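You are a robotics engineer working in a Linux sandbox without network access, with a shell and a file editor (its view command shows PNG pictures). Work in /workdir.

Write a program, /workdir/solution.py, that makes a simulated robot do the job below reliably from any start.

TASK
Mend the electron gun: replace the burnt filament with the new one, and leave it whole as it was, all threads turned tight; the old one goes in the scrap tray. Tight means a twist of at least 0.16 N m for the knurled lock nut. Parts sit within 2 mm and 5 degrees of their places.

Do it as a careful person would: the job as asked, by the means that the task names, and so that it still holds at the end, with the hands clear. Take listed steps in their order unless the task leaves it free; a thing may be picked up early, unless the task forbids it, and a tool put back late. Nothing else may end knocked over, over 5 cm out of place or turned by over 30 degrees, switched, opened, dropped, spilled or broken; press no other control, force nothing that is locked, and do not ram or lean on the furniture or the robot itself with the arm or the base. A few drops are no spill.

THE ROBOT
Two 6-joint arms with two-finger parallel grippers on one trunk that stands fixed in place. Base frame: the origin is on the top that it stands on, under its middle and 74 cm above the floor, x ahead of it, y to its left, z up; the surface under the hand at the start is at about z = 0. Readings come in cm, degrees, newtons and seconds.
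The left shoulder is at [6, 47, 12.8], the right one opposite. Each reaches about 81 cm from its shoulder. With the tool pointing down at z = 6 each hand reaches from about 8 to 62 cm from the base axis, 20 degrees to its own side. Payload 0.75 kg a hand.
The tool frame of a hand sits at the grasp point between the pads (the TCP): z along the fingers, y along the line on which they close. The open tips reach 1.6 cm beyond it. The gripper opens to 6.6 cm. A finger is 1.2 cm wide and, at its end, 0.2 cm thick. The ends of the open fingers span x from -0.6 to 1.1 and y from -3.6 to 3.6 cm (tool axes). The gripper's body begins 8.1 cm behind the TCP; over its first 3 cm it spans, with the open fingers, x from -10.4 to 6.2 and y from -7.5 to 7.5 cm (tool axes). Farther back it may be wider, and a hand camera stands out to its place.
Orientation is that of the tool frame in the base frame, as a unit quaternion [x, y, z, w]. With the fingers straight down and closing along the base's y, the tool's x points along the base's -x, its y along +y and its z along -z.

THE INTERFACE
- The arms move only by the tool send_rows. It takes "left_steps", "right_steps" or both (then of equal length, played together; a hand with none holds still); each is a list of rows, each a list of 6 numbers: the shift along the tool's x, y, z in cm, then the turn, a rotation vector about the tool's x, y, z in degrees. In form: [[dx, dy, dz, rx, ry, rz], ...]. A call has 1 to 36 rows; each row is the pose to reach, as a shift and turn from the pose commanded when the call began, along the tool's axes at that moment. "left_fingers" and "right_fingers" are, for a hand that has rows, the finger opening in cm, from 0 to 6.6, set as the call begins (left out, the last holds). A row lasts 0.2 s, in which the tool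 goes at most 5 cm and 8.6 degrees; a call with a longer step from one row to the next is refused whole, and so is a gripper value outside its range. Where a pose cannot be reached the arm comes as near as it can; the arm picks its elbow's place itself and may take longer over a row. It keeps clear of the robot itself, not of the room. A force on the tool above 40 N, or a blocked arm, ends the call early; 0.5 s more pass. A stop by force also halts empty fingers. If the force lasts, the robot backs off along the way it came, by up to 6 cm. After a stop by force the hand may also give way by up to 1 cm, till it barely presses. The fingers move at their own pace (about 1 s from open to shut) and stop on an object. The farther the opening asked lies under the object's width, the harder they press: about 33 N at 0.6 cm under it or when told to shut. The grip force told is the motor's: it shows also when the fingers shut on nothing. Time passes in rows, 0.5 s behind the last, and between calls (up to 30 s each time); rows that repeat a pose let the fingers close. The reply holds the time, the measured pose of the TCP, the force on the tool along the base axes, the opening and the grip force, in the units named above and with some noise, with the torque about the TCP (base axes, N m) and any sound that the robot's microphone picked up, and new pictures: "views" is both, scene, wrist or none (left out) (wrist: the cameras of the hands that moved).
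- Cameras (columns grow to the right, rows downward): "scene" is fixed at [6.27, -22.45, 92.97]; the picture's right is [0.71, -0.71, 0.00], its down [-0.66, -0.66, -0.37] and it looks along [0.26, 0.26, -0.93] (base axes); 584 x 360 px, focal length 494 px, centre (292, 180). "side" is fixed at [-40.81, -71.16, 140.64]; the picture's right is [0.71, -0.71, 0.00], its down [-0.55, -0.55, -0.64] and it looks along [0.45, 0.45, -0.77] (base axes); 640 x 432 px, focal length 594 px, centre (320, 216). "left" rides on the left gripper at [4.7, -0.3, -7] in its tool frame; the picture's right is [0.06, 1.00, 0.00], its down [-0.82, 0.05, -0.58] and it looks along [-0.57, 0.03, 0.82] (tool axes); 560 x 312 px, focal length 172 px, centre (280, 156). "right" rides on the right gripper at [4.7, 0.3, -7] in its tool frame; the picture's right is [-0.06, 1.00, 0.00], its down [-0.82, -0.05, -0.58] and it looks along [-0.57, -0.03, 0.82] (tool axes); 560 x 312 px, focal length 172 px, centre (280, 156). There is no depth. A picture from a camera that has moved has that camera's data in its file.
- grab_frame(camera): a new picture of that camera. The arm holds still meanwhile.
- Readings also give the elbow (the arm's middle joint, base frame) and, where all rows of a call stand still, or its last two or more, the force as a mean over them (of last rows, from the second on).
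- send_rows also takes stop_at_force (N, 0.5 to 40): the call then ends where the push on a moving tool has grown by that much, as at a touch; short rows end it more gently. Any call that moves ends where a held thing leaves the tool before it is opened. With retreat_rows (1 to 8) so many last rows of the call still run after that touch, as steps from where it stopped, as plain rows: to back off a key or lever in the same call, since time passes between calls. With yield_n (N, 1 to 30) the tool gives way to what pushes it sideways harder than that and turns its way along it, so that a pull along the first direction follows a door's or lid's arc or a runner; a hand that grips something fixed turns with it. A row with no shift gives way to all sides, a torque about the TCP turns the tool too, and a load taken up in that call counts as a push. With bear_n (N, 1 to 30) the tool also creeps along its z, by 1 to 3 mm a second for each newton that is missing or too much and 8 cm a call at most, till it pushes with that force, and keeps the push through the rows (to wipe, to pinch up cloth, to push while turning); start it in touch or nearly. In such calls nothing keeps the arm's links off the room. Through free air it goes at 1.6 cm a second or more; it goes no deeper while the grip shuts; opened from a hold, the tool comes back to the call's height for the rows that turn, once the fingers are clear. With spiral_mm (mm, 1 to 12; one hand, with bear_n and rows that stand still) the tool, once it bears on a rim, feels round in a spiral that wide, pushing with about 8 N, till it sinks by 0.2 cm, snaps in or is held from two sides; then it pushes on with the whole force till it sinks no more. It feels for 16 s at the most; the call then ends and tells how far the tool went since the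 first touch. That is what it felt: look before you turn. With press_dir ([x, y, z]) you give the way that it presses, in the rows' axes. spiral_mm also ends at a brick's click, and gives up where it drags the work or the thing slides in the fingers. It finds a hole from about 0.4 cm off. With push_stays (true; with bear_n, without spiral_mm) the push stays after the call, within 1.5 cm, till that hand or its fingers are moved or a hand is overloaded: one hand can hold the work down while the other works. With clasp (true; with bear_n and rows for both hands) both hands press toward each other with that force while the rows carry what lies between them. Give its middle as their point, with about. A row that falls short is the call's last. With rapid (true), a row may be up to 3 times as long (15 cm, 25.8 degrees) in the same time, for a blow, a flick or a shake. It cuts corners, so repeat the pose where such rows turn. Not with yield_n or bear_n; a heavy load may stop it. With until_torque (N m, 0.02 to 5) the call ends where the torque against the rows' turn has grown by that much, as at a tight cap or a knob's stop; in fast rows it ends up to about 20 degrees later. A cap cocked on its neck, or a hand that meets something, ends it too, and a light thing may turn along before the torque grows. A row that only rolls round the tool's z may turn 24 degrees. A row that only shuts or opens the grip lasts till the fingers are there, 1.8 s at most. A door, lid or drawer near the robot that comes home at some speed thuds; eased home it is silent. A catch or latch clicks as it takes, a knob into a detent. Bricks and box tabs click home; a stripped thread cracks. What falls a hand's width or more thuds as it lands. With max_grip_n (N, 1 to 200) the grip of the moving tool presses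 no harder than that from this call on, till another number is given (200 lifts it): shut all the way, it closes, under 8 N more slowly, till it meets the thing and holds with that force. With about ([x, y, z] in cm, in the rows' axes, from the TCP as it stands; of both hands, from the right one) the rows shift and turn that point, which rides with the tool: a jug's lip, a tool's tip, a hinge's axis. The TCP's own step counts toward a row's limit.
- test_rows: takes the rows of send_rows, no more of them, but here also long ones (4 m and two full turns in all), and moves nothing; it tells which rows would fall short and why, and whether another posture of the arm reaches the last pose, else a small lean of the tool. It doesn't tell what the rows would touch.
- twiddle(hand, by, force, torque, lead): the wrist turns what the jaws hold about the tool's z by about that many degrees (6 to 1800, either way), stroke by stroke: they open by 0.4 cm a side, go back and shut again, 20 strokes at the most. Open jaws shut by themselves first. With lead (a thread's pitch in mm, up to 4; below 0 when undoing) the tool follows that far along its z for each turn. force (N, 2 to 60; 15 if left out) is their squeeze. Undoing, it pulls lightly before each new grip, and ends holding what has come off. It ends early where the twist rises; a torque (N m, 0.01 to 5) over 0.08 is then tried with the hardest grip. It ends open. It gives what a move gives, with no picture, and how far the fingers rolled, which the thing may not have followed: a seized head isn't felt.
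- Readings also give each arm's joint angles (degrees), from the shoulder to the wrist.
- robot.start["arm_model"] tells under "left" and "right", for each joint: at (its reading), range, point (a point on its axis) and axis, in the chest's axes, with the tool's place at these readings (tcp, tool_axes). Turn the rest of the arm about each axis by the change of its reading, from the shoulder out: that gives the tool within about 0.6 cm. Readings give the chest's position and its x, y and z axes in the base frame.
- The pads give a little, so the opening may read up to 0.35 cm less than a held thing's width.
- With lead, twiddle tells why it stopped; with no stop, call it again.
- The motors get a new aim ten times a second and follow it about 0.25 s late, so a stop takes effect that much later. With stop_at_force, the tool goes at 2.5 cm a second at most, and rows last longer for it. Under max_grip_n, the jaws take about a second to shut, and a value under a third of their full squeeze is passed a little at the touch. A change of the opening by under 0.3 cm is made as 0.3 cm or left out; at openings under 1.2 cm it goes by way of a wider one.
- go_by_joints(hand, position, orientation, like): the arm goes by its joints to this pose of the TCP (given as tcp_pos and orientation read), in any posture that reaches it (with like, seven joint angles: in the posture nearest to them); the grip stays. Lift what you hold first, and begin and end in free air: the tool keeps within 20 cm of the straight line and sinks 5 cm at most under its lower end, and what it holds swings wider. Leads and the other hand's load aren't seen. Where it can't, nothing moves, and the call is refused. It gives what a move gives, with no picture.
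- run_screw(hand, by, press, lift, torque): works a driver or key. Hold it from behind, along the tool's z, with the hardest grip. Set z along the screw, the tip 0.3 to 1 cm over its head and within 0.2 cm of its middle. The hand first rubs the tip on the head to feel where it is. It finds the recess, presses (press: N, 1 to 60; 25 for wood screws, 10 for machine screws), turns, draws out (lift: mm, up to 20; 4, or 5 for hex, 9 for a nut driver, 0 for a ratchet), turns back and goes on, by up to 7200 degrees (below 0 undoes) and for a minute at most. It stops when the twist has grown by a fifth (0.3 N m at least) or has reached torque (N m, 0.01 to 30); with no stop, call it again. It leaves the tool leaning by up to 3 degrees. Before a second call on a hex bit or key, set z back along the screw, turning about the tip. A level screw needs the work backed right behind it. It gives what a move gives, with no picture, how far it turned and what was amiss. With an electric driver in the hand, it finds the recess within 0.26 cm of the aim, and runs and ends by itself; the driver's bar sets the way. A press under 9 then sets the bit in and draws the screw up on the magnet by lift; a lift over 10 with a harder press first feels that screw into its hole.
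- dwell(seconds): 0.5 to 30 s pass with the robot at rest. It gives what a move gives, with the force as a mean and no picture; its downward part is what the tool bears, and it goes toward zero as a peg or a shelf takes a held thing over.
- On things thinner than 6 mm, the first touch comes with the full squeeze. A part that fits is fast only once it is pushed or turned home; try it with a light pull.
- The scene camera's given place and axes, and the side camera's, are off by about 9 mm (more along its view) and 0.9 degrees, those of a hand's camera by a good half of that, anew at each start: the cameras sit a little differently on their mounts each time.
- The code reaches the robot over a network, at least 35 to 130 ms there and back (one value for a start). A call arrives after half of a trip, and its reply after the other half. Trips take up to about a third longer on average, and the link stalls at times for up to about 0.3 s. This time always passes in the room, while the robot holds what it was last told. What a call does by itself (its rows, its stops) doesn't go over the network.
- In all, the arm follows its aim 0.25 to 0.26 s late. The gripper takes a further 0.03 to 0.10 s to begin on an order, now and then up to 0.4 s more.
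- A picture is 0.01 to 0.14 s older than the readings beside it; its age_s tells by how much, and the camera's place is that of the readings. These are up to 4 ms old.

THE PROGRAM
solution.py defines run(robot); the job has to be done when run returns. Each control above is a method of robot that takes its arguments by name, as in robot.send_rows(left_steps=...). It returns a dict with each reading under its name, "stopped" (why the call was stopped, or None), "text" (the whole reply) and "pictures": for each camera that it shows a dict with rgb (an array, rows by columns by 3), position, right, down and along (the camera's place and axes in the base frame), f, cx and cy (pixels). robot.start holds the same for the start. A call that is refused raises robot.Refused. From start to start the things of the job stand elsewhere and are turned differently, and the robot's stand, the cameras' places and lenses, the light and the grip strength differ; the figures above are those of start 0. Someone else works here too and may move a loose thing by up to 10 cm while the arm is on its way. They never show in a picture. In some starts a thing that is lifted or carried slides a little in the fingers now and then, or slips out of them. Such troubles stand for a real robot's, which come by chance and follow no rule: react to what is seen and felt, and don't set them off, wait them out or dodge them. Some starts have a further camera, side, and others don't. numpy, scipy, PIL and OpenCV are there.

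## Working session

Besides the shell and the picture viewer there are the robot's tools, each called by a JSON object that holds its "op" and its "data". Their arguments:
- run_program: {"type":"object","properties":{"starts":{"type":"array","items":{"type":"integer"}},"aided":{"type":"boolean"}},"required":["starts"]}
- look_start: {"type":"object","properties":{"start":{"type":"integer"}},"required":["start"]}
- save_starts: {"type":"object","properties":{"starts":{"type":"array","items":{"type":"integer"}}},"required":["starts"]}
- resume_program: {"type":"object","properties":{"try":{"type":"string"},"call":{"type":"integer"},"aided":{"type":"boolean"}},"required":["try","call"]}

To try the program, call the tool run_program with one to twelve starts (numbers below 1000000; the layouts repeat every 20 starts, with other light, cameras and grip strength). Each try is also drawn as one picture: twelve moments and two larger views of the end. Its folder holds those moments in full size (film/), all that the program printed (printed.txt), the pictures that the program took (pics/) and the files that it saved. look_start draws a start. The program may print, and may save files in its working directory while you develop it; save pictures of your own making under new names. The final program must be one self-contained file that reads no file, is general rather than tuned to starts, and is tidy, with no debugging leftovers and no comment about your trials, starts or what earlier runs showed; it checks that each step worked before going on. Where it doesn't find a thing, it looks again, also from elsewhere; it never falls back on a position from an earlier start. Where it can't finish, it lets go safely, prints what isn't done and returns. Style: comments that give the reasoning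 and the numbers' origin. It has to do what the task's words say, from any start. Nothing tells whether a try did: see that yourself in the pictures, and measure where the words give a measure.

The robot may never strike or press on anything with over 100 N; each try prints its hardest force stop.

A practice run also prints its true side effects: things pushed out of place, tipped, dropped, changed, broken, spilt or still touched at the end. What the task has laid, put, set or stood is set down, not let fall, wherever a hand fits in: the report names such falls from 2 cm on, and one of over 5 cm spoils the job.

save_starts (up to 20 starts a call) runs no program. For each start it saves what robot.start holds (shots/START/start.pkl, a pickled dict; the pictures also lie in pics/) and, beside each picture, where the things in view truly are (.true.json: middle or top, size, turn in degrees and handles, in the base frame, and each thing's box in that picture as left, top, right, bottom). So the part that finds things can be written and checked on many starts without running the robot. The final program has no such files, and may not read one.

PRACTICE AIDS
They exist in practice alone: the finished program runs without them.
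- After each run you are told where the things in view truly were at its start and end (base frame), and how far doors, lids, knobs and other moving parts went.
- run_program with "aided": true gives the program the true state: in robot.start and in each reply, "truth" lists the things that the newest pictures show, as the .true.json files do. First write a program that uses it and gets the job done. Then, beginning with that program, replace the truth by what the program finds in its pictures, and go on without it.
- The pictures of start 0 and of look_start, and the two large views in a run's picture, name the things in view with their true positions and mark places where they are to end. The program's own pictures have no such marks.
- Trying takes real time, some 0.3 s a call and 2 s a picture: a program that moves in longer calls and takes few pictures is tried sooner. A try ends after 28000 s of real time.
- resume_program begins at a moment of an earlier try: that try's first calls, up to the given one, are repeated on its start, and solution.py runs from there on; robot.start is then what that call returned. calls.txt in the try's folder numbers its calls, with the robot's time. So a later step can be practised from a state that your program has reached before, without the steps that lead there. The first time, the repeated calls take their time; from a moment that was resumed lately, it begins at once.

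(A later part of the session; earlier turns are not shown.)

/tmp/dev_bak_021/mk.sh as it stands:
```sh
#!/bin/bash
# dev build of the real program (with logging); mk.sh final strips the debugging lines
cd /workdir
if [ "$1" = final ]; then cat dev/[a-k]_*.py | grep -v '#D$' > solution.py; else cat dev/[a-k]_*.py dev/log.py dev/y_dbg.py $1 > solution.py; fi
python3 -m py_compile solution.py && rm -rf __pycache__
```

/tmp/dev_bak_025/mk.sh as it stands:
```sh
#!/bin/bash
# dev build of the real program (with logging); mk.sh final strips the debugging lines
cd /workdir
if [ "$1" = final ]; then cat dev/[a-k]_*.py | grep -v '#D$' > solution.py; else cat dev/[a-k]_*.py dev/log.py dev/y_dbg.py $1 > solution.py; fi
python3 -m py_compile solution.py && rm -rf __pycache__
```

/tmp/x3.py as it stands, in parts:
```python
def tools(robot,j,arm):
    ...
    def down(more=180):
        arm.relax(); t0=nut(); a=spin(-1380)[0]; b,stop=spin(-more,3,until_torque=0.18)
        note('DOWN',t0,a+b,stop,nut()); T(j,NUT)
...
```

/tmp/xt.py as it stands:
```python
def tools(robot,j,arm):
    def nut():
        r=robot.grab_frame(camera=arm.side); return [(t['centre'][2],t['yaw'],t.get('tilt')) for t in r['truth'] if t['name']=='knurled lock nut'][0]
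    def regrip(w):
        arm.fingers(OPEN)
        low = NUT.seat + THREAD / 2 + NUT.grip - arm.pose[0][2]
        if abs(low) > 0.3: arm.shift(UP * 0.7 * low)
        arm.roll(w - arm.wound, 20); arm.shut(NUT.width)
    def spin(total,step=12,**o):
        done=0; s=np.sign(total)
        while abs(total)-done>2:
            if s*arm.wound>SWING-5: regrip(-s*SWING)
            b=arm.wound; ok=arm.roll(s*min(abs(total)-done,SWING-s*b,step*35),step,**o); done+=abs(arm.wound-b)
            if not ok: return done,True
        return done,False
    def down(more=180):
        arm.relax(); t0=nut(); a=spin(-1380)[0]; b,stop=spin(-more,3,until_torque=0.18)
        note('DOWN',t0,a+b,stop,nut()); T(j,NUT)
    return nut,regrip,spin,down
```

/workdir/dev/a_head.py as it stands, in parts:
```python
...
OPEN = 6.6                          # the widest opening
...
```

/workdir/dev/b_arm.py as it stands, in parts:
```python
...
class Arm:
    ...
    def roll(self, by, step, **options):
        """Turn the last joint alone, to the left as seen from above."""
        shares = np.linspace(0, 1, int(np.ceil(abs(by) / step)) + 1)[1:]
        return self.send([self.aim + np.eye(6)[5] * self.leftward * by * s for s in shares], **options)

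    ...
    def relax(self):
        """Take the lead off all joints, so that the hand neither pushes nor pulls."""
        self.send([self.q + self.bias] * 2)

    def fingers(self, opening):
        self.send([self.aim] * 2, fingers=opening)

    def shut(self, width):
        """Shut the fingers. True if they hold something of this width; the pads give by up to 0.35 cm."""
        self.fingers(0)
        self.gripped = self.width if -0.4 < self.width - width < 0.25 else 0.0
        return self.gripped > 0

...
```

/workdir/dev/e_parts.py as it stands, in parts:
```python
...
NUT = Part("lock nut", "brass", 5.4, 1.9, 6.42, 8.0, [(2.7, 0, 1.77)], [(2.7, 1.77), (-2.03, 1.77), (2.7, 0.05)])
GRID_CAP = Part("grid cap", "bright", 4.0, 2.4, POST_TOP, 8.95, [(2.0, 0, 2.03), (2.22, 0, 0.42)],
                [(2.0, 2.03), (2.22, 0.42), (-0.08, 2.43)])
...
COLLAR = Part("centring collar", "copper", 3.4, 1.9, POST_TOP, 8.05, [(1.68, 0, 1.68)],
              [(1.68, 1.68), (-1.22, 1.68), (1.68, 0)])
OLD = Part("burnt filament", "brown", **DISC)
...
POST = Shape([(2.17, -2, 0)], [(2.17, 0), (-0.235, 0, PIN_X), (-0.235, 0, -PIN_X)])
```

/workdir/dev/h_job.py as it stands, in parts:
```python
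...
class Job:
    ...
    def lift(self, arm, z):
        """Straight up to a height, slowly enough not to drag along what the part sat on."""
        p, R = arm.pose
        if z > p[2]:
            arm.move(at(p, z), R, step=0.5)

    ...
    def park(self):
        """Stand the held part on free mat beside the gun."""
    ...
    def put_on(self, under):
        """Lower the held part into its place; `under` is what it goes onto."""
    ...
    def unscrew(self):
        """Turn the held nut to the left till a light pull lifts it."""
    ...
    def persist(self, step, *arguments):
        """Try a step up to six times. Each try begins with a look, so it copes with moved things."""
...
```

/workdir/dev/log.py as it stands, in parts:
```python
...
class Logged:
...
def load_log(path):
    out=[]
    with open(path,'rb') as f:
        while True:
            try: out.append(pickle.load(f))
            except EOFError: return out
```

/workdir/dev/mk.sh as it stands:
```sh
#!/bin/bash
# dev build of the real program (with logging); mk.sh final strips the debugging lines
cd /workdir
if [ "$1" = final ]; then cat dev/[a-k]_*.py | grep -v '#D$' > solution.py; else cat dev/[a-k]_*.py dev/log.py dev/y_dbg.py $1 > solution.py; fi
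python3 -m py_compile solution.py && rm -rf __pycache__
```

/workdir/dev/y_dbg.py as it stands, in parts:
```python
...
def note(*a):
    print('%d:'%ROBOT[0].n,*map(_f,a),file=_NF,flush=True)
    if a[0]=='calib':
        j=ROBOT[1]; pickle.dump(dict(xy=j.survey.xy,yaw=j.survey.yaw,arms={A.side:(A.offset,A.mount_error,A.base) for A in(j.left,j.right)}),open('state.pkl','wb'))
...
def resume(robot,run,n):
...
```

```bash
cd /workdir && for r in runs/026_start{2,6,9,5,10,11,12,13,14,16} runs/022_start{0,1,3,4,7}; do python3 - $r <<'E'
import sys,re
L=open(sys.argv[1]+'/notes.txt').read().split('\n')
out=[];fin=''
for i,l in enumerate(L):
    if 'turned' in l and ' T ' in L[i+1]:
        m=re.search(r'nut \[.*?, .*?, (.*?)\] y(\S+)',L[i+1]); 
        if m: out.append('%.0f:%s'%(float(l.split()[-1]),m[1]))
        if len(out)==1: first=L[i+1]
    if 'on gun? lock nut' in l and out and ' T ' in L[i+1]: fin=L[i+1]
f=lambda s:' '.join('%s %s y%s'%(a[:3],z,y) for a,z,y in re.findall(r'(\w+) \[.*?, .*?, (.*?)\] y(\S+?)\.',s))
if out: print(sys.argv[1][5:],*out,'\n     ',f(first),'\n     ',f(fin))
E
done
```

```text
026_start2 60:7.7 330:7.6 599:7.5 868:7.5 1137:7.4 1406:7.3 
      fil 7.9 y90 col 8.0 y-85 spa 8.7 y-89 cap 8.5 y-91 nut 7.7 y169 
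      fil 7.9 y90 col 8.0 y-85 spa 8.7 y-89 cap 8.5 y-91 nut 7.3 y-146
026_start6 64:7.7 333:7.6 603:7.5 872:7.5 1141:7.4 1410:7.3 
      fil 7.9 y-91 col 8.0 y-94 spa 8.7 y-95 cap 8.5 y-97 nut 7.7 y179 
      fil 7.9 y-91 col 8.0 y-94 spa 8.7 y-95 cap 8.5 y-97 nut 7.3 y-126
026_start9 63:7.7 333:7.6 602:7.5 872:7.5 1142:7.4 1412:7.3 
      fil 7.9 y89 col 8.0 y-90 spa 8.7 y-90 cap 8.5 y-84 nut 7.7 y-170 
      fil 7.9 y89 col 8.0 y-90 spa 8.7 y-90 cap 8.5 y-84 nut 7.3 y-110
026_start5 65:7.7 334:7.6 604:7.5 874:7.5 1144:7.4 1414:7.3 1683:7.2 
      fil 7.9 y-90 col 8.0 y-86 spa 8.7 y-87 cap 8.5 y-85 nut 7.7 y99 
      fil 7.9 y-95 col 8.0 y-98 spa 8.7 y-106 cap 8.5 y-110 nut 7.2 y-118
026_start10 64:7.7 333:7.6 604:7.5 874:7.5 1143:7.4 1413:7.3 1682:7.2 
      fil 7.9 y-90 col 8.0 y-89 spa 8.7 y-89 cap 8.5 y-80 nut 7.7 y-171 
      fil 7.9 y-92 col 8.0 y-93 spa 8.7 y-95 cap 8.5 y-88 nut 7.2 y-10
026_start11 62:7.7 331:7.6 601:7.5 871:7.5 1140:7.4 1410:7.3 1680:7.2 
      fil 7.9 y90 col 8.0 y-89 spa 8.7 y-89 cap 8.5 y-82 nut 7.7 y101 
      fil 7.9 y85 col 8.0 y-100 spa 8.7 y-108 cap 8.5 y-108 nut 7.2 y-120
026_start12 59:7.7 329:7.6 599:7.5 868:7.5 1138:7.4 1408:7.3 1677:7.2 
      fil 7.9 y93 col 8.0 y-85 spa 8.7 y-85 cap 8.5 y-81 nut 7.7 y-164 
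      fil 7.9 y87 col 8.0 y-97 spa 8.7 y-104 cap 8.5 y-107 nut 7.2 y-27
026_start13 64:7.7 334:7.6 604:7.5 873:7.5 1143:7.4 1413:7.3 1682:7.2 
      fil 7.9 y90 col 8.0 y-88 spa 8.7 y-88 cap 8.5 y-84 nut 7.7 y-172 
      fil 7.9 y86 col 8.0 y-98 spa 8.7 y-104 cap 8.5 y-105 nut 7.2 y-27
026_start14 66:7.7 336:7.6 605:7.5 875:7.5 1145:7.4 1415:7.3 1709:7.2 
      fil 7.9 y-90 col 8.0 y-88 spa 8.7 y-87 cap 8.5 y-88 nut 7.7 y166 
      fil 7.9 y-95 col 8.0 y-101 spa 8.7 y-109 cap 8.5 y-117 nut 7.2 y-49
026_start16 62:7.7 332:7.6 602:7.5 871:7.5 1141:7.4 1411:7.3 1680:7.2 
      fil 7.9 y91 col 8.0 y-87 spa 8.7 y-87 cap 8.5 y-85 nut 7.7 y-169 
      fil 7.9 y85 col 8.0 y-100 spa 8.7 y-108 cap 8.5 y-113 nut 7.2 y-35
022_start1 63:7.7 333:7.6 604:7.5 873:7.5 1143:7.4 1412:7.3 1682:7.2 
      fil 7.9 y-91 col 8.0 y-88 spa 8.7 y-87 cap 8.5 y-86 nut 7.7 y98 
      fil 7.9 y-95 col 8.0 y-97 spa 8.7 y-103 cap 8.5 y-107 nut 7.2 y-122
022_start3 58:7.7 328:7.6 598:7.5 868:7.5 1137:7.4 1406:7.3 1676:7.2 
      fil 7.9 y90 col 8.0 y-84 spa 8.7 y-84 cap 8.5 y-83 nut 7.7 y166 
      fil 7.9 y85 col 8.0 y-97 spa 8.7 y-106 cap 8.5 y-113 nut 7.2 y-62
022_start4 58:7.7 328:7.6 598:7.5 868:7.5 1138:7.4 1407:7.3 
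      fil 7.9 y91 col 8.0 y-90 spa 8.7 y-90 cap 8.5 y-70 nut 7.7 y175 
      fil 7.9 y91 col 8.0 y-90 spa 8.7 y-90 cap 8.5 y-70 nut 7.3 y-126
022_start7 66:7.7 335:7.6 605:7.5 875:7.5 1144:7.4 1414:7.3 
      fil 7.9 y-89 col 8.0 y-91 spa 8.7 y-91 cap 8.5 y-90 nut 7.7 y-3 
      fil 7.9 y-89 col 8.0 y-91 spa 8.7 y-91 cap 8.5 y-90 nut 7.3 y61
```

```bash
cd /workdir && cat runs/026_start11/printed.txt | cut -c1-600 | tail -20; python3 - <<'E'
import pickle,json,glob
for s in (11,2):
    f=glob.glob(f'shots/{s}/*scene*.true.json')+glob.glob(f'shots/{s}/pics/*scene*.true.json')
    d=json.load(open(f[0]))
    for t in (d if isinstance(d,list) else d.get('things',d)):
        print({k:v for k,v in t.items() if k not in('box',)})
    break
E
```

```text
Hitch: the part left the right hand.
The gun is mended.
{'name': 'new filament', 'centre': [15.7, 14.2, 1.5], 'size': [2.6, 2.6, 3.0], 'yaw': 75.0, 'tilt': 0, 'foot_top_z': [0.0, 3.0]}
{'name': 'dust cap', 'centre': [23.0, -0.5, 9.3], 'size': [4.7, 4.7, 2.1], 'yaw': -90.0, 'tilt': 0, 'foot_top_z': [8.2, 10.3]}
{'name': 'knurled lock nut', 'centre': [23.0, -0.5, 7.3], 'size': [5.4, 5.4, 1.8], 'yaw': -90.0, 'tilt': 0, 'foot_top_z': [6.4, 8.2]}
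{'name': 'scrap', 'top': [37.0, 20.2, 0.4], 'size': [11.4, 7.9], 'yaw': -67.0}
{'name': 'leaflet', 'centre': [55.5, 1.2, 13.3], 'size': [42.0, 19.3, 26.5], 'yaw': -87.0, 'tilt': 0, 'foot_top_z': [0.0, 26.5]}
{'name': 'filament holder', 'centre': [25.5, 15.1, 0.8], 'size': [9.0, 4.4, 1.6], 'yaw': -88.0, 'tilt': 0, 'foot_top_z': [0.0, 1.6]}
{'name': 'scrap tray', 'centre': [37.0, 20.2, 1.3], 'size': [12.0, 8.5, 2.6], 'yaw': -67.0, 'tilt': 0, 'foot_top_z': [0.0, 2.6]}
```

```bash
cd /workdir && cat dev/log.py dev/replay.py dev/tags.py | head -70
```

```text
import pickle, time as _time
class Logged:
    def __init__(s, robot):
        s._r=robot; s.start=robot.start; s.Refused=robot.Refused; s.f=open('log.pkl','wb'); s.g=open('snap.pkl','wb'); s.n=0; s.tag=''; s.truth={}
        pickle.dump(('start',{},robot.start,''),s.f); s.f.flush()
    def __getattr__(s,name):
        fn=getattr(s._r,name)
        def call(**kw):
            pickle.dump((s.n,s.snap()),s.g); s.g.flush()
            rep=fn(**kw); s.n+=1
            if name=='grab_frame': s.truth={t['name']:t for t in rep.get('truth',[])}
            pickle.dump((name,kw,rep,s.tag),s.f); s.f.flush()
            return rep
        return call
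def load_log(path):
    out=[]
    with open(path,'rb') as f:
        while True:
            try: out.append(pickle.load(f))
            except EOFError: return out
import sys,glob,types; sys.path.insert(0,'/workdir/dev')
from log import *
def load_solution(extra=''):
    m=types.ModuleType('sol'); src=''.join(open(f).read() for f in sorted(glob.glob('/workdir/dev/[a-k]_*.py')))
    exec(compile(src+extra,'sol','exec'),m.__dict__); m.np.set_printoptions(suppress=True,linewidth=200,precision=2); return m
class Fake:
    def __init__(s,start): s.start=start
def views_of(S,run,pat='',root=None,cal=None):
    import re
    log=load_log(f'/workdir/runs/{run}/log.pkl'); st=pickle.load(open(f'/workdir/runs/{cal or run}/state.pkl','rb'))
    start=pickle.load(open('/workdir/runs/'+(root or st.get('root',run))+'/log.pkl','rb'))[2]
    arms={s:S.Arm(Fake(start),s) for s in('left','right')}
    if 'offset' in st: arms['right'].offset=st['offset']; arms['right'].mount_error=st['mount_error']
    for s,(o,m,*b) in st.get('arms',{}).items(): arms[s].offset=o; arms[s].mount_error=m; arms[s].base=b[0] if b else arms[s].base
    out=[]
    for n,kw,rep,t in log:
        for a in arms.values():
            if a.side+'_tcp_pos' in rep and a.side+'_joint angles' in rep: a.take(rep)
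        if n=='grab_frame' and kw['camera'] in arms and re.search(pat,t):
            v=S.HandView(rep['pictures'][kw['camera']],arms[kw['camera']]); v.tag=t; v.truth=rep.get('truth'); out.append(v)
    return out
def draw(S,v,items,half=65,k=4,centre=None):
    import cv2,numpy as np
    c=(v.project(items[0][1].p+S.UP) if centre is None else np.array(centre)).round().astype(int)
    M=np.array([[k,0,-k*(c[0]-half)],[0,k,-k*(c[1]-half)]],float)
    im=cv2.warpAffine(np.clip(v.rgb,0,255).astype("u1"),M,(2*half*k,2*half*k),flags=cv2.INTER_CUBIC)
    for (shape,fit),col in zip(items,[(0,255,0),(255,0,255),(0,128,255),(255,255,0)]*9):
        P=shape.outline(v,fit)[1] if hasattr(shape,'outline') else v.project(fit.place(shape))
        for p in P: cv2.circle(im,tuple((((p-c+half)*k)*16).round().astype(int).tolist()),14,col,-1,cv2.LINE_AA,4)
    return im
import sys;sys.path.insert(0,'/workdir/dev');from mont import *; from log import *
def tagged(run,pat):
    import re
    return [(t,rep['pictures'][kw['camera']]['rgb']) for n,kw,rep,t in load_log(f'/workdir/runs/{run}/log.pkl') if n=='grab_frame' and re.search(pat,t)]
if __name__=='__main__':
    T=tagged(sys.argv[1],sys.argv[2]); crop=eval(sys.argv[3]) if len(sys.argv)>3 else (180,20,380,240)
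    mont([x[1] for x in T],'/tmp/m.png',int(sys.argv[4]) if len(sys.argv)>4 else 4,float(sys.argv[5]) if len(sys.argv)>5 else 2,crop,labels=[x[0] for x in T])
```

```bash
cd /workdir && cat > /tmp/ft.py <<'E'
import sys,collections; sys.path.insert(0,'/workdir/dev'); from log import *
for r in sys.argv[1:]:
    L=load_log(f'runs/{r}/log.pkl'); seq=collections.OrderedDict()
    for n,kw,rep,t in L:
        for th in rep.get('truth',[]) if n=='grab_frame' else []:
            if 'centre' in th and th['centre'][2]>6.5 and th['centre'][2]<9.0 and th.get('tilt',0)==0 and th['name']!='leaflet' and t.startswith(('gun','sight','tighten')):
                v=(th['centre'][2],*th['foot_top_z']); s=seq.setdefault(th['name'],[])
                if not s or s[-1]!=v: s.append(v)
    print(r)
    for k,v in seq.items():
        if 'nut' not in k: print('   ',k,v[:6])
E
python3 /tmp/ft.py 026_start2 026_start6 026_start11 026_start12
```

```text
026_start2
    grid cap [(8.5, 7.2, 9.7)]
    centring collar [(8.0, 7.2, 8.7)]
    copper spacer [(8.7, 8.4, 9.0)]
    burnt filament [(7.9, 6.4, 9.4)]
    new filament [(7.9, 6.4, 9.4)]
026_start6
    grid cap [(8.5, 7.2, 9.7)]
    centring collar [(8.0, 7.2, 8.7)]
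    copper spacer [(8.7, 8.4, 9.0)]
    burnt filament [(7.9, 6.4, 9.4)]
    new filament [(7.9, 6.4, 9.4)]
026_start11
    grid cap [(8.5, 7.2, 9.7)]
    centring collar [(8.0, 7.2, 8.7)]
    copper spacer [(8.7, 8.4, 9.0)]
    burnt filament [(7.9, 6.4, 9.4)]
    new filament [(7.9, 6.4, 9.4)]
026_start12
    grid cap [(8.5, 7.2, 9.7)]
    centring collar [(8.0, 7.2, 8.7)]
    copper spacer [(8.7, 8.4, 9.0)]
    burnt filament [(7.9, 6.4, 9.4)]
    new filament [(7.9, 6.4, 9.4)]
```

```bash
cd /workdir && awk '/^def run\(robot\)/{n++} n==2' runs/023_start1/solution.py | head -50; cut -c1-250 runs/023_start1/notes.txt | head -60; cut -c1-200 runs/025_start1/notes.txt | grep -A1 "lowered lock" | cut -c1-200
```

```text
def run(robot):
    robot=Logged(robot); j=resume(robot,'022_start1',555); arm=j.right
    def nut():
        r=robot.grab_frame(camera='right'); return [(t['centre'][2],t['yaw'],t.get('tilt')) for t in r['truth'] if t['name']=='knurled lock nut'][0]
    def regrip(w):
        arm.fingers(OPEN)
        low = NUT.seat + THREAD / 2 + NUT.grip - arm.pose[0][2]
        if abs(low) > 0.3: arm.shift(UP * 0.7 * low)
        arm.roll(w - arm.wound, 20); arm.shut(NUT.width)
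    def spin(total,step=12,**o):
        done=0; s=np.sign(total)
        while abs(total)-done>2:
            if s*arm.wound>SWING-5: regrip(-s*SWING)
            b=arm.wound; ok=arm.roll(s*min(abs(total)-done,SWING-s*b,step*35),step,**o); done+=abs(arm.wound-b)
            if not ok: return done,True
        return done,False
    def off():
        a=0
        while True:
            a+=spin(1350 if a==0 else 45)[0]
            t=nut()
            if arm.tug(): return a,t
            if a>2200: raise Trouble('x')
    for k,v in enumerate([0,0,1,2,3,0,1,2,3,1,2,3]):
        t0=nut(); z=arm.pose[0][2]; a=0
        if v!=1: arm.relax()
        if v==2: arm.roll(60,7)
        if v==3: regrip(SWING)
        if v==0: a+=spin(-60,3)[0]; regrip(SWING)
        if v in (1,2): a+=spin(-min(200,SWING+arm.wound),7)[0]; arm.relax()
        t1=nut()
        a+=spin(-(1380-a))[0]; t2=nut()
        b,stop=spin(-180,3,until_torque=0.18)
        t3=nut()
        note('variant',v,'z',z,t0,t1,t2,'total',a+b,stop,t3)
        note('  off',*off())
        # back to a wrist angle with room either way, then set it on again
        arm.roll(60-arm.wound,12)
        arm.lower(7.0+1.2)
    arm.fingers(OPEN); j.held=None; j.lift(arm,14)
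587: variant 0 z 8.60 (7.7, 156.0, 0) (7.7, 101.0, 0) (7.3, -141.0, 0) total 1559.60 False (7.3, 38.0, 0)
637:   off 1572.60 (7.7, 175.0, 0)
678: variant 0 z 9.15 (8.3, -66.0, 1) (7.7, -116.0, 0) (7.3, 9.0, 0) total 1559.30 False (7.3, -172.0, 0)
722:   off 1527.60 (7.7, -79.0, 0)
763: variant 1 z 9.52 (8.6, 85.0, 2) (8.5, -110.0, 1) (7.4, 173.0, 0) total 1559.00 False (7.3, -3.0, 0)
796:   off 1393.90 (7.7, -111.0, 0)
837: variant 2 z 9.46 (8.5, 52.0, 4) (8.4, -87.0, 1) (7.4, 173.0, 0) total 1559.20 False (7.3, -9.0, 0)
861:   off 1349.20 (7.7, -94.0, 1)
900: variant 3 z 9.57 (8.7, 55.0, 5) (7.7, 52.0, 0) (7.3, 100.0, 0) total 1558.80 False (7.3, -81.0, 0)
948:   off 1571.70 (7.7, 56.0, 0)
988: variant 0 z 9.27 (8.3, -126.0, 6) (7.7, 176.0, 0) (7.3, -82.0, 0) total 1559.00 False (7.3, 98.0, 0)
1032:   off 1527.40 (7.7, -166.0, 1)
1072: variant 1 z 9.35 (8.5, -4.0, 7) (8.5, 163.0, 2) (7.4, 54.0, 0) total 1558.50 False (7.3, -124.0, 0)
1118:   off 1527.90 (8.4, -30.0, 7)
1158: variant 2 z 9.81 (9.0, -3.0, 8) (8.9, -142.0, 2) (7.5, 114.0, 0) total 1559.50 False (7.4, -67.0, 0)
1182:   off 1349.60 (7.7, -152.0, 1)
1221: variant 3 z 9.36 (8.7, -2.0, 10) (7.7, -3.0, 0) (7.3, 41.0, 0) total 1558.90 False (7.3, -139.0, 0)
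1269:   off 1572.60 (7.7, 1.0, 0)
1311: variant 1 z 9.46 (8.5, 178.0, 10) (8.5, -15.0, 5) (7.4, -127.0, 0) total 1558.40 False (7.3, 54.0, 0)
1347:   off 1437.60 (7.8, 59.0, 3)
1388: variant 2 z 9.42 (8.7, 179.0, 11) (8.8, 40.0, 5) (7.4, -63.0, 0) total 1558.60 False (7.3, 116.0, 0)
1412:   off 1349.20 (7.8, 32.0, 2)
1454: variant 3 z 9.24 (8.6, 179.0, 13) (7.7, 176.0, 0) (7.3, -140.0, 0) total 1558.90 False (7.3, 40.0, 0)
1503:   off 1571.50 (7.7, -180.0, 1)
588: lowered lock nut off [0.00 0.00] miss [-0.03 -0.01] 4 True [-0.05 -0.02 -0.11] yaw 0
588:        2.43/-0.26/1.0 2.29/-0.25/1.8 2.08/-0.31/0.5 1.72/-0.52/-2.9 1.71/-0.38/1.4 1.68/-0.26/1.2 1.41/-0.38/-0.3 1.40/-0.24/1.2 1.10/-0.39/-1.2 1.08/-0.26/-0.9 1.03/-0.16/1.6 0.81/-0.23/0.3 0.55
--
786: lowered lock nut off [0.00 0.00] miss [0.03 -0.04] 8 True [0.02 0.02 -0.08] yaw -0
786:        2.90/-0.06/-1.0 2.75/-0.06/1.1 2.53/-0.13/-0.8 2.23/-0.28/-2.9 2.21/-0.15/-0.6 1.98/-0.23/-1.1 1.95/-0.11/0.8 1.78/-0.13/-1.2 1.59/-0.17/-0.9 1.39/-0.22/-1.4 1.38/-0.08/-1.9 1.23/-0.08/0.6
--
994: lowered lock nut off [0.00 0.00] miss [0.13 -0.01] 8 True [0.21 -0.13 0.32] yaw -0
994:        2.50/-0.11/0.2 2.25/-0.21/-0.4 2.21/-0.10/1.2 2.08/-0.08/1.1 1.93/-0.09/0.4 1.60/-0.26/-1.6 1.61/-0.11/-1.6 1.41/-0.16/-1.2 1.20/-0.22/-1.8 1.19/-0.08/0.7 0.80/-0.31/-1.8 0.80/-0.17/0.0 0.
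--
1022: lowered lock nut off [-0.03 0.00] miss [0.00 -0.01] 2 True [0.03 -0.03 -0.05] yaw -0
1022:        2.49/-0.10/1.6 2.20/-0.24/-0.9 2.12/-0.17/1.2 1.95/-0.19/-0.1 1.90/-0.09/2.0 1.60/-0.24/-1.3 1.55/-0.14/-0.2 1.16/-0.38/-2.7 1.08/-0.31/0.2 1.07/-0.17/0.1 0.85/-0.24/-0.4 0.66/-0.28/-1.3 
```

```bash
cd /workdir && for s in 5 11 12 13 14 16; do echo "-- $s"; grep -h ' tight ' runs/026_start$s/notes.txt | awk '{for(i=NF-13;i<=NF;i++) printf "%s ",$i; print ""}'; done; for r in 022_start1 022_start3 022_start4 022_start7; do grep -h ' tight ' runs/$r/notes.txt | awk '{for(i=NF-16;i<=NF;i++) printf "%s ",$i; print ""}'; done; ls runs | head -20; ls runs/021* runs/019* | head -30
```

```text
-- 5
1710/0.29 1711/0.27 1712/0.29 1712/0.30 1713/0.22 1714/0.27 1715/0.23 1715/0.23 1716/0.36 1717/0.32 1717/0.31 1718/0.36 1719/0.36 1719/0.40 
-- 11
1713/0.31 1714/0.33 1714/0.30 1715/0.31 1716/0.28 1716/0.26 1717/0.29 1718/0.27 1719/0.30 1719/0.28 1720/0.34 1720/0.32 1721/0.32 1722/0.39 
-- 12
1712/0.22 1713/0.27 1714/0.26 1714/0.27 1715/0.23 1715/0.33 1716/0.23 1717/0.15 1718/0.33 1718/0.30 1719/0.35 1720/0.27 1720/0.32 1721/0.42 
-- 13
1712/0.33 1713/0.19 1713/0.34 1714/0.35 1715/0.28 1715/0.38 1716/0.28 1717/0.27 1718/0.26 1718/0.29 1719/0.29 1719/0.27 1720/0.36 1721/0.40 
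-- 14
1704/0.28 1704/0.24 1705/0.32 1706/0.30 1706/0.26 1707/0.31 1708/0.29 1708/0.37 1709/0.30 1709/0.10 1709/0.17 1710/0.27 1711/0.36 1711/0.41 
-- 16
1719/0.34 1720/0.24 1720/0.36 1721/0.31 1722/0.34 1723/0.31 1723/0.24 1724/0.32 1725/0.28 1726/0.35 1726/0.26 1727/0.35 1727/0.29 1728/0.42 
1715/0.31 1716/0.28 1717/0.29 1718/0.31 1718/0.29 1719/0.31 1720/0.29 1720/0.27 1721/0.29 1722/0.22 1722/0.23 1723/0.34 1723/0.36 1724/0.28 1725/0.37 1726/0.34 1726/0.39 
1714/0.30 1715/0.27 1715/0.33 1716/0.31 1717/0.29 1718/0.29 1718/0.31 1719/0.27 1720/0.34 1720/0.26 1721/0.32 1722/0.27 1722/0.29 1723/0.37 1724/0.33 1724/0.25 1725/0.48 
433/0.02 538/-0.04 598/0.02 702/0.02 807/-0.05 868/-0.06 972/0.03 1077/0.00 1138/-0.03 1242/0.05 1347/0.00 1407/0.03 1433/-0.51 1433/-0.41 1433/0.06 1433/0.36 1433/0.53 
1084/-0.03 1144/0.06 1248/0.03 1353/0.00 1414/-0.01 1448/-0.53 1448/-0.38 1448/0.03 1448/0.30 1449/0.32 1449/0.31 1450/0.30 1451/0.31 1452/0.30 1452/0.29 1453/0.30 1453/0.60 
002_start0
003_start0
004_start0
005_start0
006_start0
006_start1
007_start0
007_start1
008_start0
009_start0
010_start0
011_start0
012_start0
013_start0
014_start0
015_start0
016_start0
017_start0
017_start1
018_start1
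runs/019_start1:
calls.txt
film
film.png
log.pkl
notes.txt
pics
printed.txt
snap.pkl
solution.py

runs/021_start1:
calls.txt
film
film.png
log.pkl
notes.txt
printed.txt
snap.pkl
solution.py
```

```bash
cd /workdir && cut -c1-1500 runs/021_start1/notes.txt | head -20; awk '/^def run\(robot\)/{n++} n==2' runs/021_start1/solution.py | head -30; grep -h -i "tight" runs/019_start1/notes.txt | cut -c1-900 | tail -5; python3 - <<'E'
import json,glob
for s in range(20):
    f=glob.glob(f'shots/{s}/*scene*.true.json')+glob.glob(f'shots/{s}/pics/*scene*.true.json')
    d=json.load(open(f[0])); d=d if isinstance(d,list) else d.get('things',d)
    print(s,[t['centre'][:2] for t in d if t['name']=='dust cap'],{0:1,2:1,4:1,6:1,7:1,9:1,1:2,3:2,5:2,10:2,11:2,12:2,13:2,14:2,16:2}.get(s))
E
```

```text
def run(robot):
    robot=Logged(robot); now=robot.start; robot.start=load_log('/workdir/runs/018_start1/log.pkl')[0][2]
    j=Job(robot); arm=j.right; arm.__dict__.update(dict(load_log('/workdir/runs/019_start1/snap.pkl'))[937]['arms']['right']); odd,yaw,ramp=tools(robot,arm)
    arm.relax(); arm.fingers(OPEN); arm.roll(300,step=20); arm.fingers(0)
    ramp(3,90,2.5); ramp(-2,40,2)
    arm.fingers(OPEN); arm.move(arm.pose[0]+UP*6)
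0 [[23.0, -0.5]] 1
1 [[23.0, -0.5]] 2
2 [[18.0, -0.5]] 1
3 [[23.0, -0.5]] 2
4 [[18.0, -0.5]] 1
5 [[23.0, 4.5]] 2
6 [[23.0, -0.5]] 1
7 [[23.0, -0.5]] 1
8 [[23.0, 4.5]] None
9 [[23.0, -0.5]] 1
10 [[23.0, 4.5]] 2
11 [[23.0, -0.5]] 2
12 [[23.0, -0.5]] 2
13 [[23.0, -0.5]] 2
14 [[23.0, -0.5]] 2
15 [[23.0, -0.5]] None
16 [[23.0, 4.5]] 2
17 [[23.0, -0.5]] None
18 [[18.0, -0.5]] None
19 [[18.0, -0.5]] None
```

```bash
cd /workdir && cut -c1-1400 runs/021_start1/printed.txt | head -20; sed -n '128,142p;572,580p' runs/026_start11/calls.txt | cut -c1-160; sed -n '553,562p' runs/026_start2/calls.txt | cut -c1-160
```

```text
Traceback (most recent call last):
  File "solution.py", line 1387, in run
    ramp(3,90,2.5); ramp(-2,40,2)
    ~~~~^^^^^^^^^^
  File "solution.py", line 1378, in ramp
    arm.send([arm.aim+np.eye(6)[5]*step]*2); out.append((arm.q[5],arm.torque[2]))
    ~~~~~~~~^^^^^^^^^^^^^^^^^^^^^^^^^^^^^^^
  File "solution.py", line 155, in send
    raise Dropped(f"the part left the {self.side} hand")
<run_path>.Dropped: the part left the right hand
128 235.9 s grab_frame
129 239.8 s send_rows
130 241.8 s send_rows
131 241.9 s grab_frame
132 245.7 s send_rows
133 249.6 s send_rows
134 251.8 s send_rows
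135 253.2 s send_rows
136 253.3 s grab_frame
137 254.3 s send_rows
138 262.1 s send_rows
139 263.5 s send_rows
140 265.2 s send_rows
141 266.2 s send_rows
142 267.4 s send_rows
572 1116.1 s send_rows
573 1117.3 s send_rows
574 1120.9 s send_rows
575 1122.3 s send_rows
576 1122.4 s grab_frame
577 1125.2 s send_rows
578 1126.0 s send_rows
579 1126.8 s send_rows
580 1127.6 s send_rows
553 1074.9 s send_rows
554 1076.0 s send_rows
555 1079.4 s send_rows
556 1080.8 s send_rows
557 1080.8 s grab_frame
558 1086.3 s send_rows
559 1087.1 s send_rows
560 1087.8 s send_rows
561 1088.6 s send_rows
562 1089.6 s send_rows
```

```bash
cd /workdir && cat > /tmp/e1.py <<'E'
def run(robot):
    robot=Logged(robot); j=resume(robot,RUN,N); arm=j.right
    def yaws():
        r=robot.grab_frame(camera='right'); return ' '.join('%s%.0f'%(t['name'].split()[-1][:3],t['yaw']) for t in r['truth'] if t['name'].split()[-1] in('cap','nut','collar','filament') and t['centre'][2]>6)
    def creep(step,n,limit):
        out=[]; w0=arm.wound
        for k in range(n):
            arm.roll(step,2); tw=-np.sign(step)*arm.torque[2]; out.append('%.0f/%.2f'%(abs(arm.wound-w0),tw))
            if arm.reply.get('sound') or 'crack' in arm.reply['text']: out.append('SOUND')
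            if tw>limit: break
        note('creep',step,*out); note('   ',yaws())
    def again():
        arm.relax(); arm.fingers(OPEN); arm.roll(60-arm.wound,20); arm.shut(NUT.width); note('regrip',yaws())
    note(yaws())
    BODY(creep,again,arm)
    arm.fingers(OPEN); j.held=None; j.lift(arm,14)
RUN,N='026_start11',576
def BODY(creep,again,arm):
    creep(-1,80,0.85); again(); creep(1,60,2); again(); creep(-1,38,0.85); again(); creep(1,30,2)
E
dev/mk.sh /tmp/e1.py
```

```text
(no output)
```

{"op": "resume_program", "data": {"try": "026_start11", "call": 576, "aided": true}}

```text
start 11: the program ran to its end; ended at 1302 s after 219 calls; force stops 0; side effects: none; picture: runs/027_start11/film.png
truly, at the start (base frame, cm): new filament middle [15.7, 14.2, 1.5], turned 75.0 degrees; dust cap middle [23.0, -0.5, 9.3], turned -90.0 degrees; knurled lock nut middle [23.0, -0.5, 7.3], turned -90.0 degrees; scrap top [37.0, 20.2, 0.4], turned -67.0 degrees; leaflet middle [55.5, 1.2, 13.3], turned -87.0 degrees; filament holder middle [25.5, 15.1, 0.8], turned -88.0 degrees; scrap tray middle [37.0, 20.2, 1.3], turned -67.0 degrees
truly, at the end (base frame, cm): new filament middle [23.0, -0.5, 7.9], turned 94.0 degrees; grid cap middle [23.0, -0.5, 8.5], turned -91.0 degrees; dust cap middle [21.7, -13.5, 1.1], turned -91.0 degrees; knurled lock nut middle [23.0, -0.5, 7.2], turned -101.0 degrees; burnt filament middle [38.0, 19.8, 1.7], turned -89.0 degrees; scrap top [37.0, 20.2, 0.4], turned -67.0 degrees; filament holder middle [25.5, 15.1, 0.8], turned -88.0 degrees; scrap tray middle [37.0, 20.2, 1.3], turned -67.0 degrees; leaflet middle [55.5, 1.2, 13.3], turned -87.0 degrees; curing box door middle [45.7, 73.9, 25.2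], turned to 0.0 degrees (shut 0.0, open 110.0); curing box middle [35.1, 77.0, 24.5], turned 90.0 degrees
truly, parts that move: curing box door turns from 0 (shut) to 110 (open) degrees: 0 at the start, 0 to 0 on the way, 0 at the end
```

```bash
cd /workdir && cut -c1-1100 runs/027_start11/notes.txt
```

```text
577: fil90 cap-82 nut-77
646: creep -1 0/0.20 2/0.17 2/0.16 3/0.19 4/0.14 5/0.15 6/0.14 7/0.18 9/0.14 9/0.12 11/0.17 11/0.12 12/0.20 13/0.19 14/0.30 15/0.48 16/0.48 17/0.60 18/0.50 19/0.57 20/0.48 21/0.57 22/0.48 22/0.54 23/0.46 24/0.54 25/0.55 27/0.59 28/0.54 29/0.56 30/0.58 31/0.56 32/0.60 33/0.59 34/0.59 34/0.56 35/0.57 36/0.56 37/0.59 38/0.65 39/0.59 40/0.60 41/0.57 42/0.59 44/0.73 44/0.62 45/0.66 46/0.65 47/0.66 48/0.64 49/0.76 50/0.71 51/0.59 52/0.59 53/0.75 54/0.55 55/0.75 56/0.71 57/0.84 58/0.66 59/0.75 60/0.79 61/0.65 62/0.79 63/0.79 64/0.78 65/0.69 66/0.77 67/0.86
647:     fil84 cap-133 nut-144
652: regrip fil85 cap-133 nut-144
712: creep 1 0/0.12 1/0.19 2/0.18 3/0.20 4/0.25 5/0.20 6/0.26 7/0.28 7/0.38 8/0.40 10/0.41 11/0.48 11/0.49 12/0.40 13/0.40 15/0.42 15/0.51 16/0.49 17/0.46 18/0.50 19/0.50 20/0.48 21/0.52 22/0.46 23/0.45 24/0.51 25/0.50 26/0.48 27/0.50 28/0.51 29/0.46 31/0.51 32/0.48 33/0.48 33/0.49 34/0.46 35/0.48 36/0.48 37/0.48 38/0.50 39/0.47 40/0.48 41/0.46 42/0.47 44/0.46 45/0.46 46/0.48 47/0.54 48/0.47 49/0.45 50/0.55 51/0.38 51/0.53 53/0.48 54/0.48 55/0.43 56/0.47 57/0.51 57/0.44 59/0.50
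713:     fil95 cap-85 nut-94
718: regrip fil95 cap-84 nut-94
756: creep -1 0/0.35 1/0.37 2/0.39 3/0.42 4/0.36 5/0.43 6/0.49 7/0.49 8/0.43 9/0.55 10/0.54 11/0.49 12/0.43 13/0.51 14/0.48 15/0.46 16/0.55 17/0.39 18/0.55 19/0.51 20/0.48 21/0.55 22/0.54 23/0.53 24/0.59 25/0.43 26/0.56 27/0.52 28/0.54 29/0.57 30/0.56 31/0.56 32/0.56 33/0.60 34/0.61 35/0.58 36/0.67 37/0.58
757:     fil88 cap-118 nut-128
762: regrip fil88 cap-118 nut-128
792: creep 1 0/0.27 1/0.37 2/0.49 3/0.37 4/0.50 5/0.54 6/0.50 7/0.56 8/0.49 9/0.45 10/0.47 11/0.52 12/0.50 13/0.47 14/0.56 15/0.36 16/0.50 17/0.46 18/0.41 19/0.46 20/0.46 21/0.48 22/0.47 23/0.43 24/0.46 25/0.51 26/0.47 27/0.43 28/0.44 29/0.50
793:     fil94 cap-92 nut-101
```

```bash
cd /workdir && for r in runs/026_start{2,6,9,5,10,11,12,13,14,16} runs/022_start{4,7,1,3}; do python3 - $r <<'E'
import sys,re
L=open(sys.argv[1]+'/notes.txt').read().split('\n')
f=lambda s:' '.join('%s %s,%s'%(a[:3],x,y) for a,x,y in re.findall(r'(\w+) \[(.*?), (.*?), .*?\] y',s))
pre=None;first=None;last=None
for i,l in enumerate(L):
    if 'on gun? grid cap' in l and ' T ' in L[i+1]: pre=L[i+1]; seen=l.split('grid cap')[1][:20]
    if 'turned' in l and ' T ' in L[i+1]:
        last=L[i+1]; first=first or last
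    if 'lowered lock' in l: low=l.split('True')[-1][:20]
print(sys.argv[1][5:],'R2' if any('turned 16' in l or 'turned 17' in l for l in L) else 'R1',seen,low,'\n    ',f(pre),'\n    ',f(first),'\n    ',f(last))
E
done
```

```text
026_start2 R1  [-0.12 0.11 0.06] 0  [-0.03 -0.14 -0.08] 
     fil 18.0,-0.5 col 17.9,-0.4 spa 17.9,-0.4 cap 17.9,-0.4 
     fil 18.0,-0.5 col 18.1,-0.5 spa 18.1,-0.5 cap 18.0,-0.5 nut 18.0,-0.5 
     fil 18.0,-0.5 col 18.1,-0.5 spa 18.1,-0.5 cap 18.0,-0.5 nut 18.0,-0.5
026_start6 R1  [0.13 -0.05 -0.00]   [-0.02 0.10 -0.08]  
     fil 23.0,-0.5 col 23.0,-0.6 spa 23.1,-0.6 cap 23.1,-0.6 
     fil 23.0,-0.5 col 22.9,-0.5 spa 22.9,-0.5 cap 23.0,-0.5 nut 23.0,-0.5 
     fil 23.0,-0.5 col 22.9,-0.5 spa 22.9,-0.5 cap 23.0,-0.5 nut 23.0,-0.5
026_start9 R1  [-0.02 0.07 -0.05]   [0.01 -0.02 -0.02]  
     fil 23.0,-0.5 col 23.0,-0.5 spa 23.0,-0.5 cap 23.0,-0.4 
     fil 23.0,-0.5 col 23.0,-0.5 spa 23.0,-0.5 cap 23.0,-0.5 nut 23.0,-0.5 
     fil 23.0,-0.5 col 23.0,-0.5 spa 23.0,-0.5 cap 23.0,-0.5 nut 23.0,-0.5
026_start5 R2  [-0.10 0.11 -0.12]   [0.07 -0.06 -0.03]  
     fil 23.0,4.5 col 22.9,4.5 spa 22.9,4.5 cap 22.9,4.6 
     fil 23.0,4.5 col 23.1,4.5 spa 23.1,4.5 cap 23.1,4.5 nut 23.0,4.5 
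     fil 23.0,4.5 col 23.1,4.5 spa 23.1,4.5 cap 23.1,4.5 nut 23.0,4.5
026_start10 R2  [0.10 -0.03 -0.04]   [-0.11 0.00 -0.04]  
     fil 23.0,4.5 col 23.0,4.5 spa 23.1,4.5 cap 23.1,4.5 
     fil 23.0,4.5 col 23.0,4.5 spa 23.0,4.5 cap 23.0,4.5 nut 23.0,4.5 
     fil 23.0,4.5 col 23.0,4.5 spa 23.0,4.5 cap 23.0,4.5 nut 23.0,4.5
026_start11 R2  [0.04 0.04 -0.02] 0  [-0.08 0.05 -0.06]  
     fil 23.0,-0.5 col 23.0,-0.5 spa 23.0,-0.5 cap 23.0,-0.5 
     fil 23.0,-0.5 col 23.0,-0.5 spa 23.0,-0.5 cap 23.0,-0.5 nut 23.0,-0.5 
     fil 23.0,-0.5 col 23.0,-0.5 spa 23.0,-0.5 cap 23.0,-0.5 nut 23.0,-0.5
026_start12 R2  [0.14 -0.01 0.03] 0  [0.06 -0.01 -0.03]  
     fil 23.0,-0.5 col 23.0,-0.5 spa 23.1,-0.5 cap 23.1,-0.5 
     fil 23.0,-0.5 col 22.9,-0.5 spa 23.0,-0.5 cap 23.0,-0.5 nut 23.0,-0.5 
     fil 23.0,-0.5 col 22.9,-0.5 spa 23.0,-0.5 cap 23.0,-0.5 nut 23.0,-0.5
026_start13 R2  [0.12 0.03 0.02] 0.  [-0.14 0.00 0.02] y 
     fil 23.0,-0.5 col 23.0,-0.5 spa 23.0,-0.5 cap 23.1,-0.5 
     fil 23.0,-0.5 col 23.0,-0.5 spa 23.0,-0.5 cap 23.0,-0.5 nut 23.0,-0.5 
     fil 23.0,-0.5 col 23.0,-0.5 spa 23.0,-0.5 cap 23.0,-0.5 nut 23.0,-0.5
026_start14 R2  [-0.03 -0.06 -0.00]  [-0.04 0.08 -0.09]  
     fil 23.0,-0.5 col 23.0,-0.6 spa 23.0,-0.6 cap 22.9,-0.6 
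     fil 23.0,-0.5 col 23.0,-0.5 spa 23.0,-0.5 cap 23.0,-0.5 nut 23.0,-0.5 
     fil 23.0,-0.5 col 23.0,-0.5 spa 23.0,-0.5 cap 23.0,-0.5 nut 23.0,-0.5
026_start16 R2  [-0.03 -0.05 -0.13]  [-0.05 0.07 -0.06]  
     fil 23.0,4.5 col 23.0,4.5 spa 23.0,4.5 cap 23.0,4.5 
     fil 23.0,4.5 col 23.0,4.5 spa 23.0,4.5 cap 23.1,4.5 nut 23.0,4.5 
     fil 23.0,4.5 col 23.0,4.5 spa 23.0,4.5 cap 23.0,4.5 nut 23.0,4.5
022_start4 R1  [0.06 -0.12 -0.02]   [0.02 0.03 0.00] ya 
     fil 18.0,-0.5 col 18.0,-0.6 spa 18.1,-0.6 cap 18.1,-0.6 
     fil 18.0,-0.5 col 18.0,-0.5 spa 18.0,-0.5 cap 18.0,-0.5 nut 18.0,-0.5 
     fil 18.0,-0.5 col 18.0,-0.5 spa 18.0,-0.5 cap 18.0,-0.5 nut 18.0,-0.5
022_start7 R1  [-0.07 0.12 -0.03]   [0.12 -0.09 -0.06]  
     fil 23.0,-0.5 col 22.9,-0.5 spa 22.9,-0.4 cap 22.9,-0.4 
     fil 23.0,-0.5 col 23.0,-0.4 spa 23.0,-0.4 cap 23.0,-0.5 nut 23.0,-0.5 
     fil 23.0,-0.5 col 23.0,-0.4 spa 23.0,-0.4 cap 23.0,-0.5 nut 23.0,-0.5
022_start1 R2  [-0.07 -0.07 0.00]   [0.02 0.06 -0.06] y 
     fil 23.0,-0.5 col 22.9,-0.5 spa 22.9,-0.4 cap 22.9,-0.5 
     fil 23.0,-0.5 col 22.9,-0.5 spa 22.9,-0.4 cap 23.0,-0.5 nut 23.0,-0.5 
     fil 23.0,-0.5 col 22.9,-0.5 spa 22.9,-0.4 cap 23.0,-0.5 nut 23.0,-0.5
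022_start3 R2  [-0.12 0.03 0.01] 0  [0.06 0.02 -0.05] y 
     fil 23.0,-0.5 col 22.9,-0.5 spa 22.9,-0.5 cap 22.8,-0.5 
     fil 23.0,-0.5 col 23.1,-0.5 spa 23.1,-0.5 cap 23.0,-0.5 nut 23.0,-0.5 
     fil 23.0,-0.5 col 23.1,-0.5 spa 23.1,-0.5 cap 23.0,-0.5 nut 23.0,-0.5
```

```bash
cd /workdir && grep -h "==" runs/026_start11/notes.txt | tr '\n' ' '; echo; grep -h "==" runs/026_start2/notes.txt | tr '\n' ' '; cat > /tmp/e2.py <<'E'
def run(robot):
    robot=Logged(robot); j=resume(robot,'026_start11',N); arm=j.right; nut,regrip,spin,down=tools(robot,j,arm)
    def cycle(under,label):
        note('EXP',label); j.persist(j.obtain,NUT,arm); j.put_on(under); down(120)
        j.unscrew(); j.lift(arm,13); j.room.stack.pop(NUT); j.park()
    P=j.persist
    cycle(GRID_CAP,'original')
    P(j.remove,GRID_CAP); P(j.mount,GRID_CAP,COLLAR); cycle(GRID_CAP,'cap remounted')
    P(j.remove,GRID_CAP); P(j.remove,COLLAR); P(j.mount,COLLAR,OLD); P(j.mount,GRID_CAP,COLLAR); cycle(GRID_CAP,'collar+cap remounted, old filament')
    P(j.remove,GRID_CAP); P(j.remove,COLLAR); P(j.mount,GRID_CAP,POST); cycle(GRID_CAP,'no collar, old filament')
E
```

```text
0: == measure the gun's place 89: == take off the dust cap 122: == take off the lock nut 198: == take off the grid cap 232: == take off the centring collar 283: == put the burnt filament in the scrap tray 322: == fit the new filament 374: == fit the centring collar 425: == fit the grid cap 478: == fit the lock nut 627: == fit the dust cap 
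0: == measure the gun's place 91: == take off the dust cap 121: == take off the lock nut 192: == take off the grid cap 224: == take off the centring collar 256: == put the burnt filament in the scrap tray 298: == fit the new filament 352: == fit the centring collar 411: == fit the grid cap 464: == fit the lock nut 569: == fit the dust cap 
```

```bash
cd /workdir && (cat /tmp/xt.py /tmp/e2.py; echo "N=198") > /tmp/b.py && dev/mk.sh /tmp/b.py
```

```text
(no output)
```

{"op": "resume_program", "data": {"try": "026_start11", "call": 198, "aided": true}}

```text
start 11: the program ran to its end; ended at 2389 s after 1027 calls; force stops 0; side effects: none; picture: runs/028_start11/film.png
truly, at the start (base frame, cm): new filament middle [15.7, 14.2, 1.5], turned 75.0 degrees; dust cap middle [23.0, -0.5, 9.3], turned -90.0 degrees; knurled lock nut middle [23.0, -0.5, 7.3], turned -90.0 degrees; scrap top [37.0, 20.2, 0.4], turned -67.0 degrees; leaflet middle [55.5, 1.2, 13.3], turned -87.0 degrees; filament holder middle [25.5, 15.1, 0.8], turned -88.0 degrees; scrap tray middle [37.0, 20.2, 1.3], turned -67.0 degrees
truly, at the end (base frame, cm): new filament middle [15.7, 14.2, 1.5], turned 75.0 degrees; centring collar middle [21.7, -20.7, 0.8], turned -80.0 degrees; copper spacer middle [21.7, -20.6, 1.4], turned -80.0 degrees; grid cap middle [23.0, -0.6, 8.4], turned -76.0 degrees; dust cap middle [21.7, -13.5, 1.1], turned -91.0 degrees; knurled lock nut middle [29.1, -14.7, 0.9], turned 71.0 degrees; burnt filament middle [23.0, -0.5, 7.9], turned -90.0 degrees; scrap top [37.0, 20.2, 0.4], turned -67.0 degrees; filament holder middle [25.5, 15.1, 0.8], turned -88.0 degrees; leaflet middle [55.5, 1.2, 13.3], turned -87.0 degrees; scrap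 tray middle [37.0, 20.2, 1.3], turned -67.0 degrees; curing box door middle [45.7, 73.9, 25.2], turned to 0.0 degrees (shut 0.0, open 110.0); curing box middle [35.1, 77.0, 24.5], turned 90.0 degrees
truly, parts that move: curing box door turns from 0 (shut) to 110 (open) degrees: 0 at the start, 0 to 0 on the way, 0 at the end
Hitch: the centring collar was not found.
```

```bash
cd /workdir && grep -h "EXP\|DOWN\|HITCH\|  T " runs/028_start11/notes.txt | cut -c1-260
```

```text
198: EXP original
307: DOWN (7.7, 161.0, 0) 1447.20 True (7.3, 154.0, 0)
307:   T cap [23.0, -0.5, 8.5] y-86.0 t0; nut [23.0, -0.5, 7.3] y154.0 t0;
458:   T cap [22.9, -0.6, 8.5] y-79.0 t0;
458: EXP cap remounted
538: DOWN (7.7, 166.0, 0) 1498.60 False (7.3, 100.0, 0)
538:   T cap [23.0, -0.5, 8.5] y-77.0 t0; nut [23.0, -0.5, 7.3] y100.0 t0;
705: HITCH the centring collar was not found
767:   T collar [23.0, -0.5, 8.0] y-81.0 t0; spacer [23.0, -0.5, 8.7] y-87.0 t0; filament [23.0, -0.5, 7.9] y-89.0 t0;
819:   T collar [23.0, -0.6, 8.0] y-81.0 t0; spacer [23.0, -0.5, 8.7] y-86.0 t0; cap [23.1, -0.5, 8.5] y-75.0 t0; filament [23.0, -0.5, 7.9] y-89.0 t0;
819: EXP collar+cap remounted, old filament
901: DOWN (7.7, 73.0, 0) 1498.60 False (7.3, 10.0, 0)
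901:   T collar [23.0, -0.6, 8.0] y-81.0 t0; spacer [23.0, -0.6, 8.7] y-86.0 t0; cap [23.0, -0.5, 8.5] y-77.0 t0; nut [23.0, -0.5, 7.3] y10.0 t0; filament [23.0, -0.5, 7.9] y-89.0 t0;
1081:   T cap [23.0, -0.3, 8.4] y-75.0 t0; filament [23.0, -0.5, 7.9] y-90.0 t0;
1081: EXP no collar, old filament
1162: DOWN (7.7, 74.0, 0) 1498.00 False (7.3, 11.0, 0)
1162:   T cap [23.0, -0.5, 8.4] y-76.0 t0; nut [23.0, -0.5, 7.3] y11.0 t0; filament [23.0, -0.5, 7.9] y-90.0 t0;
```

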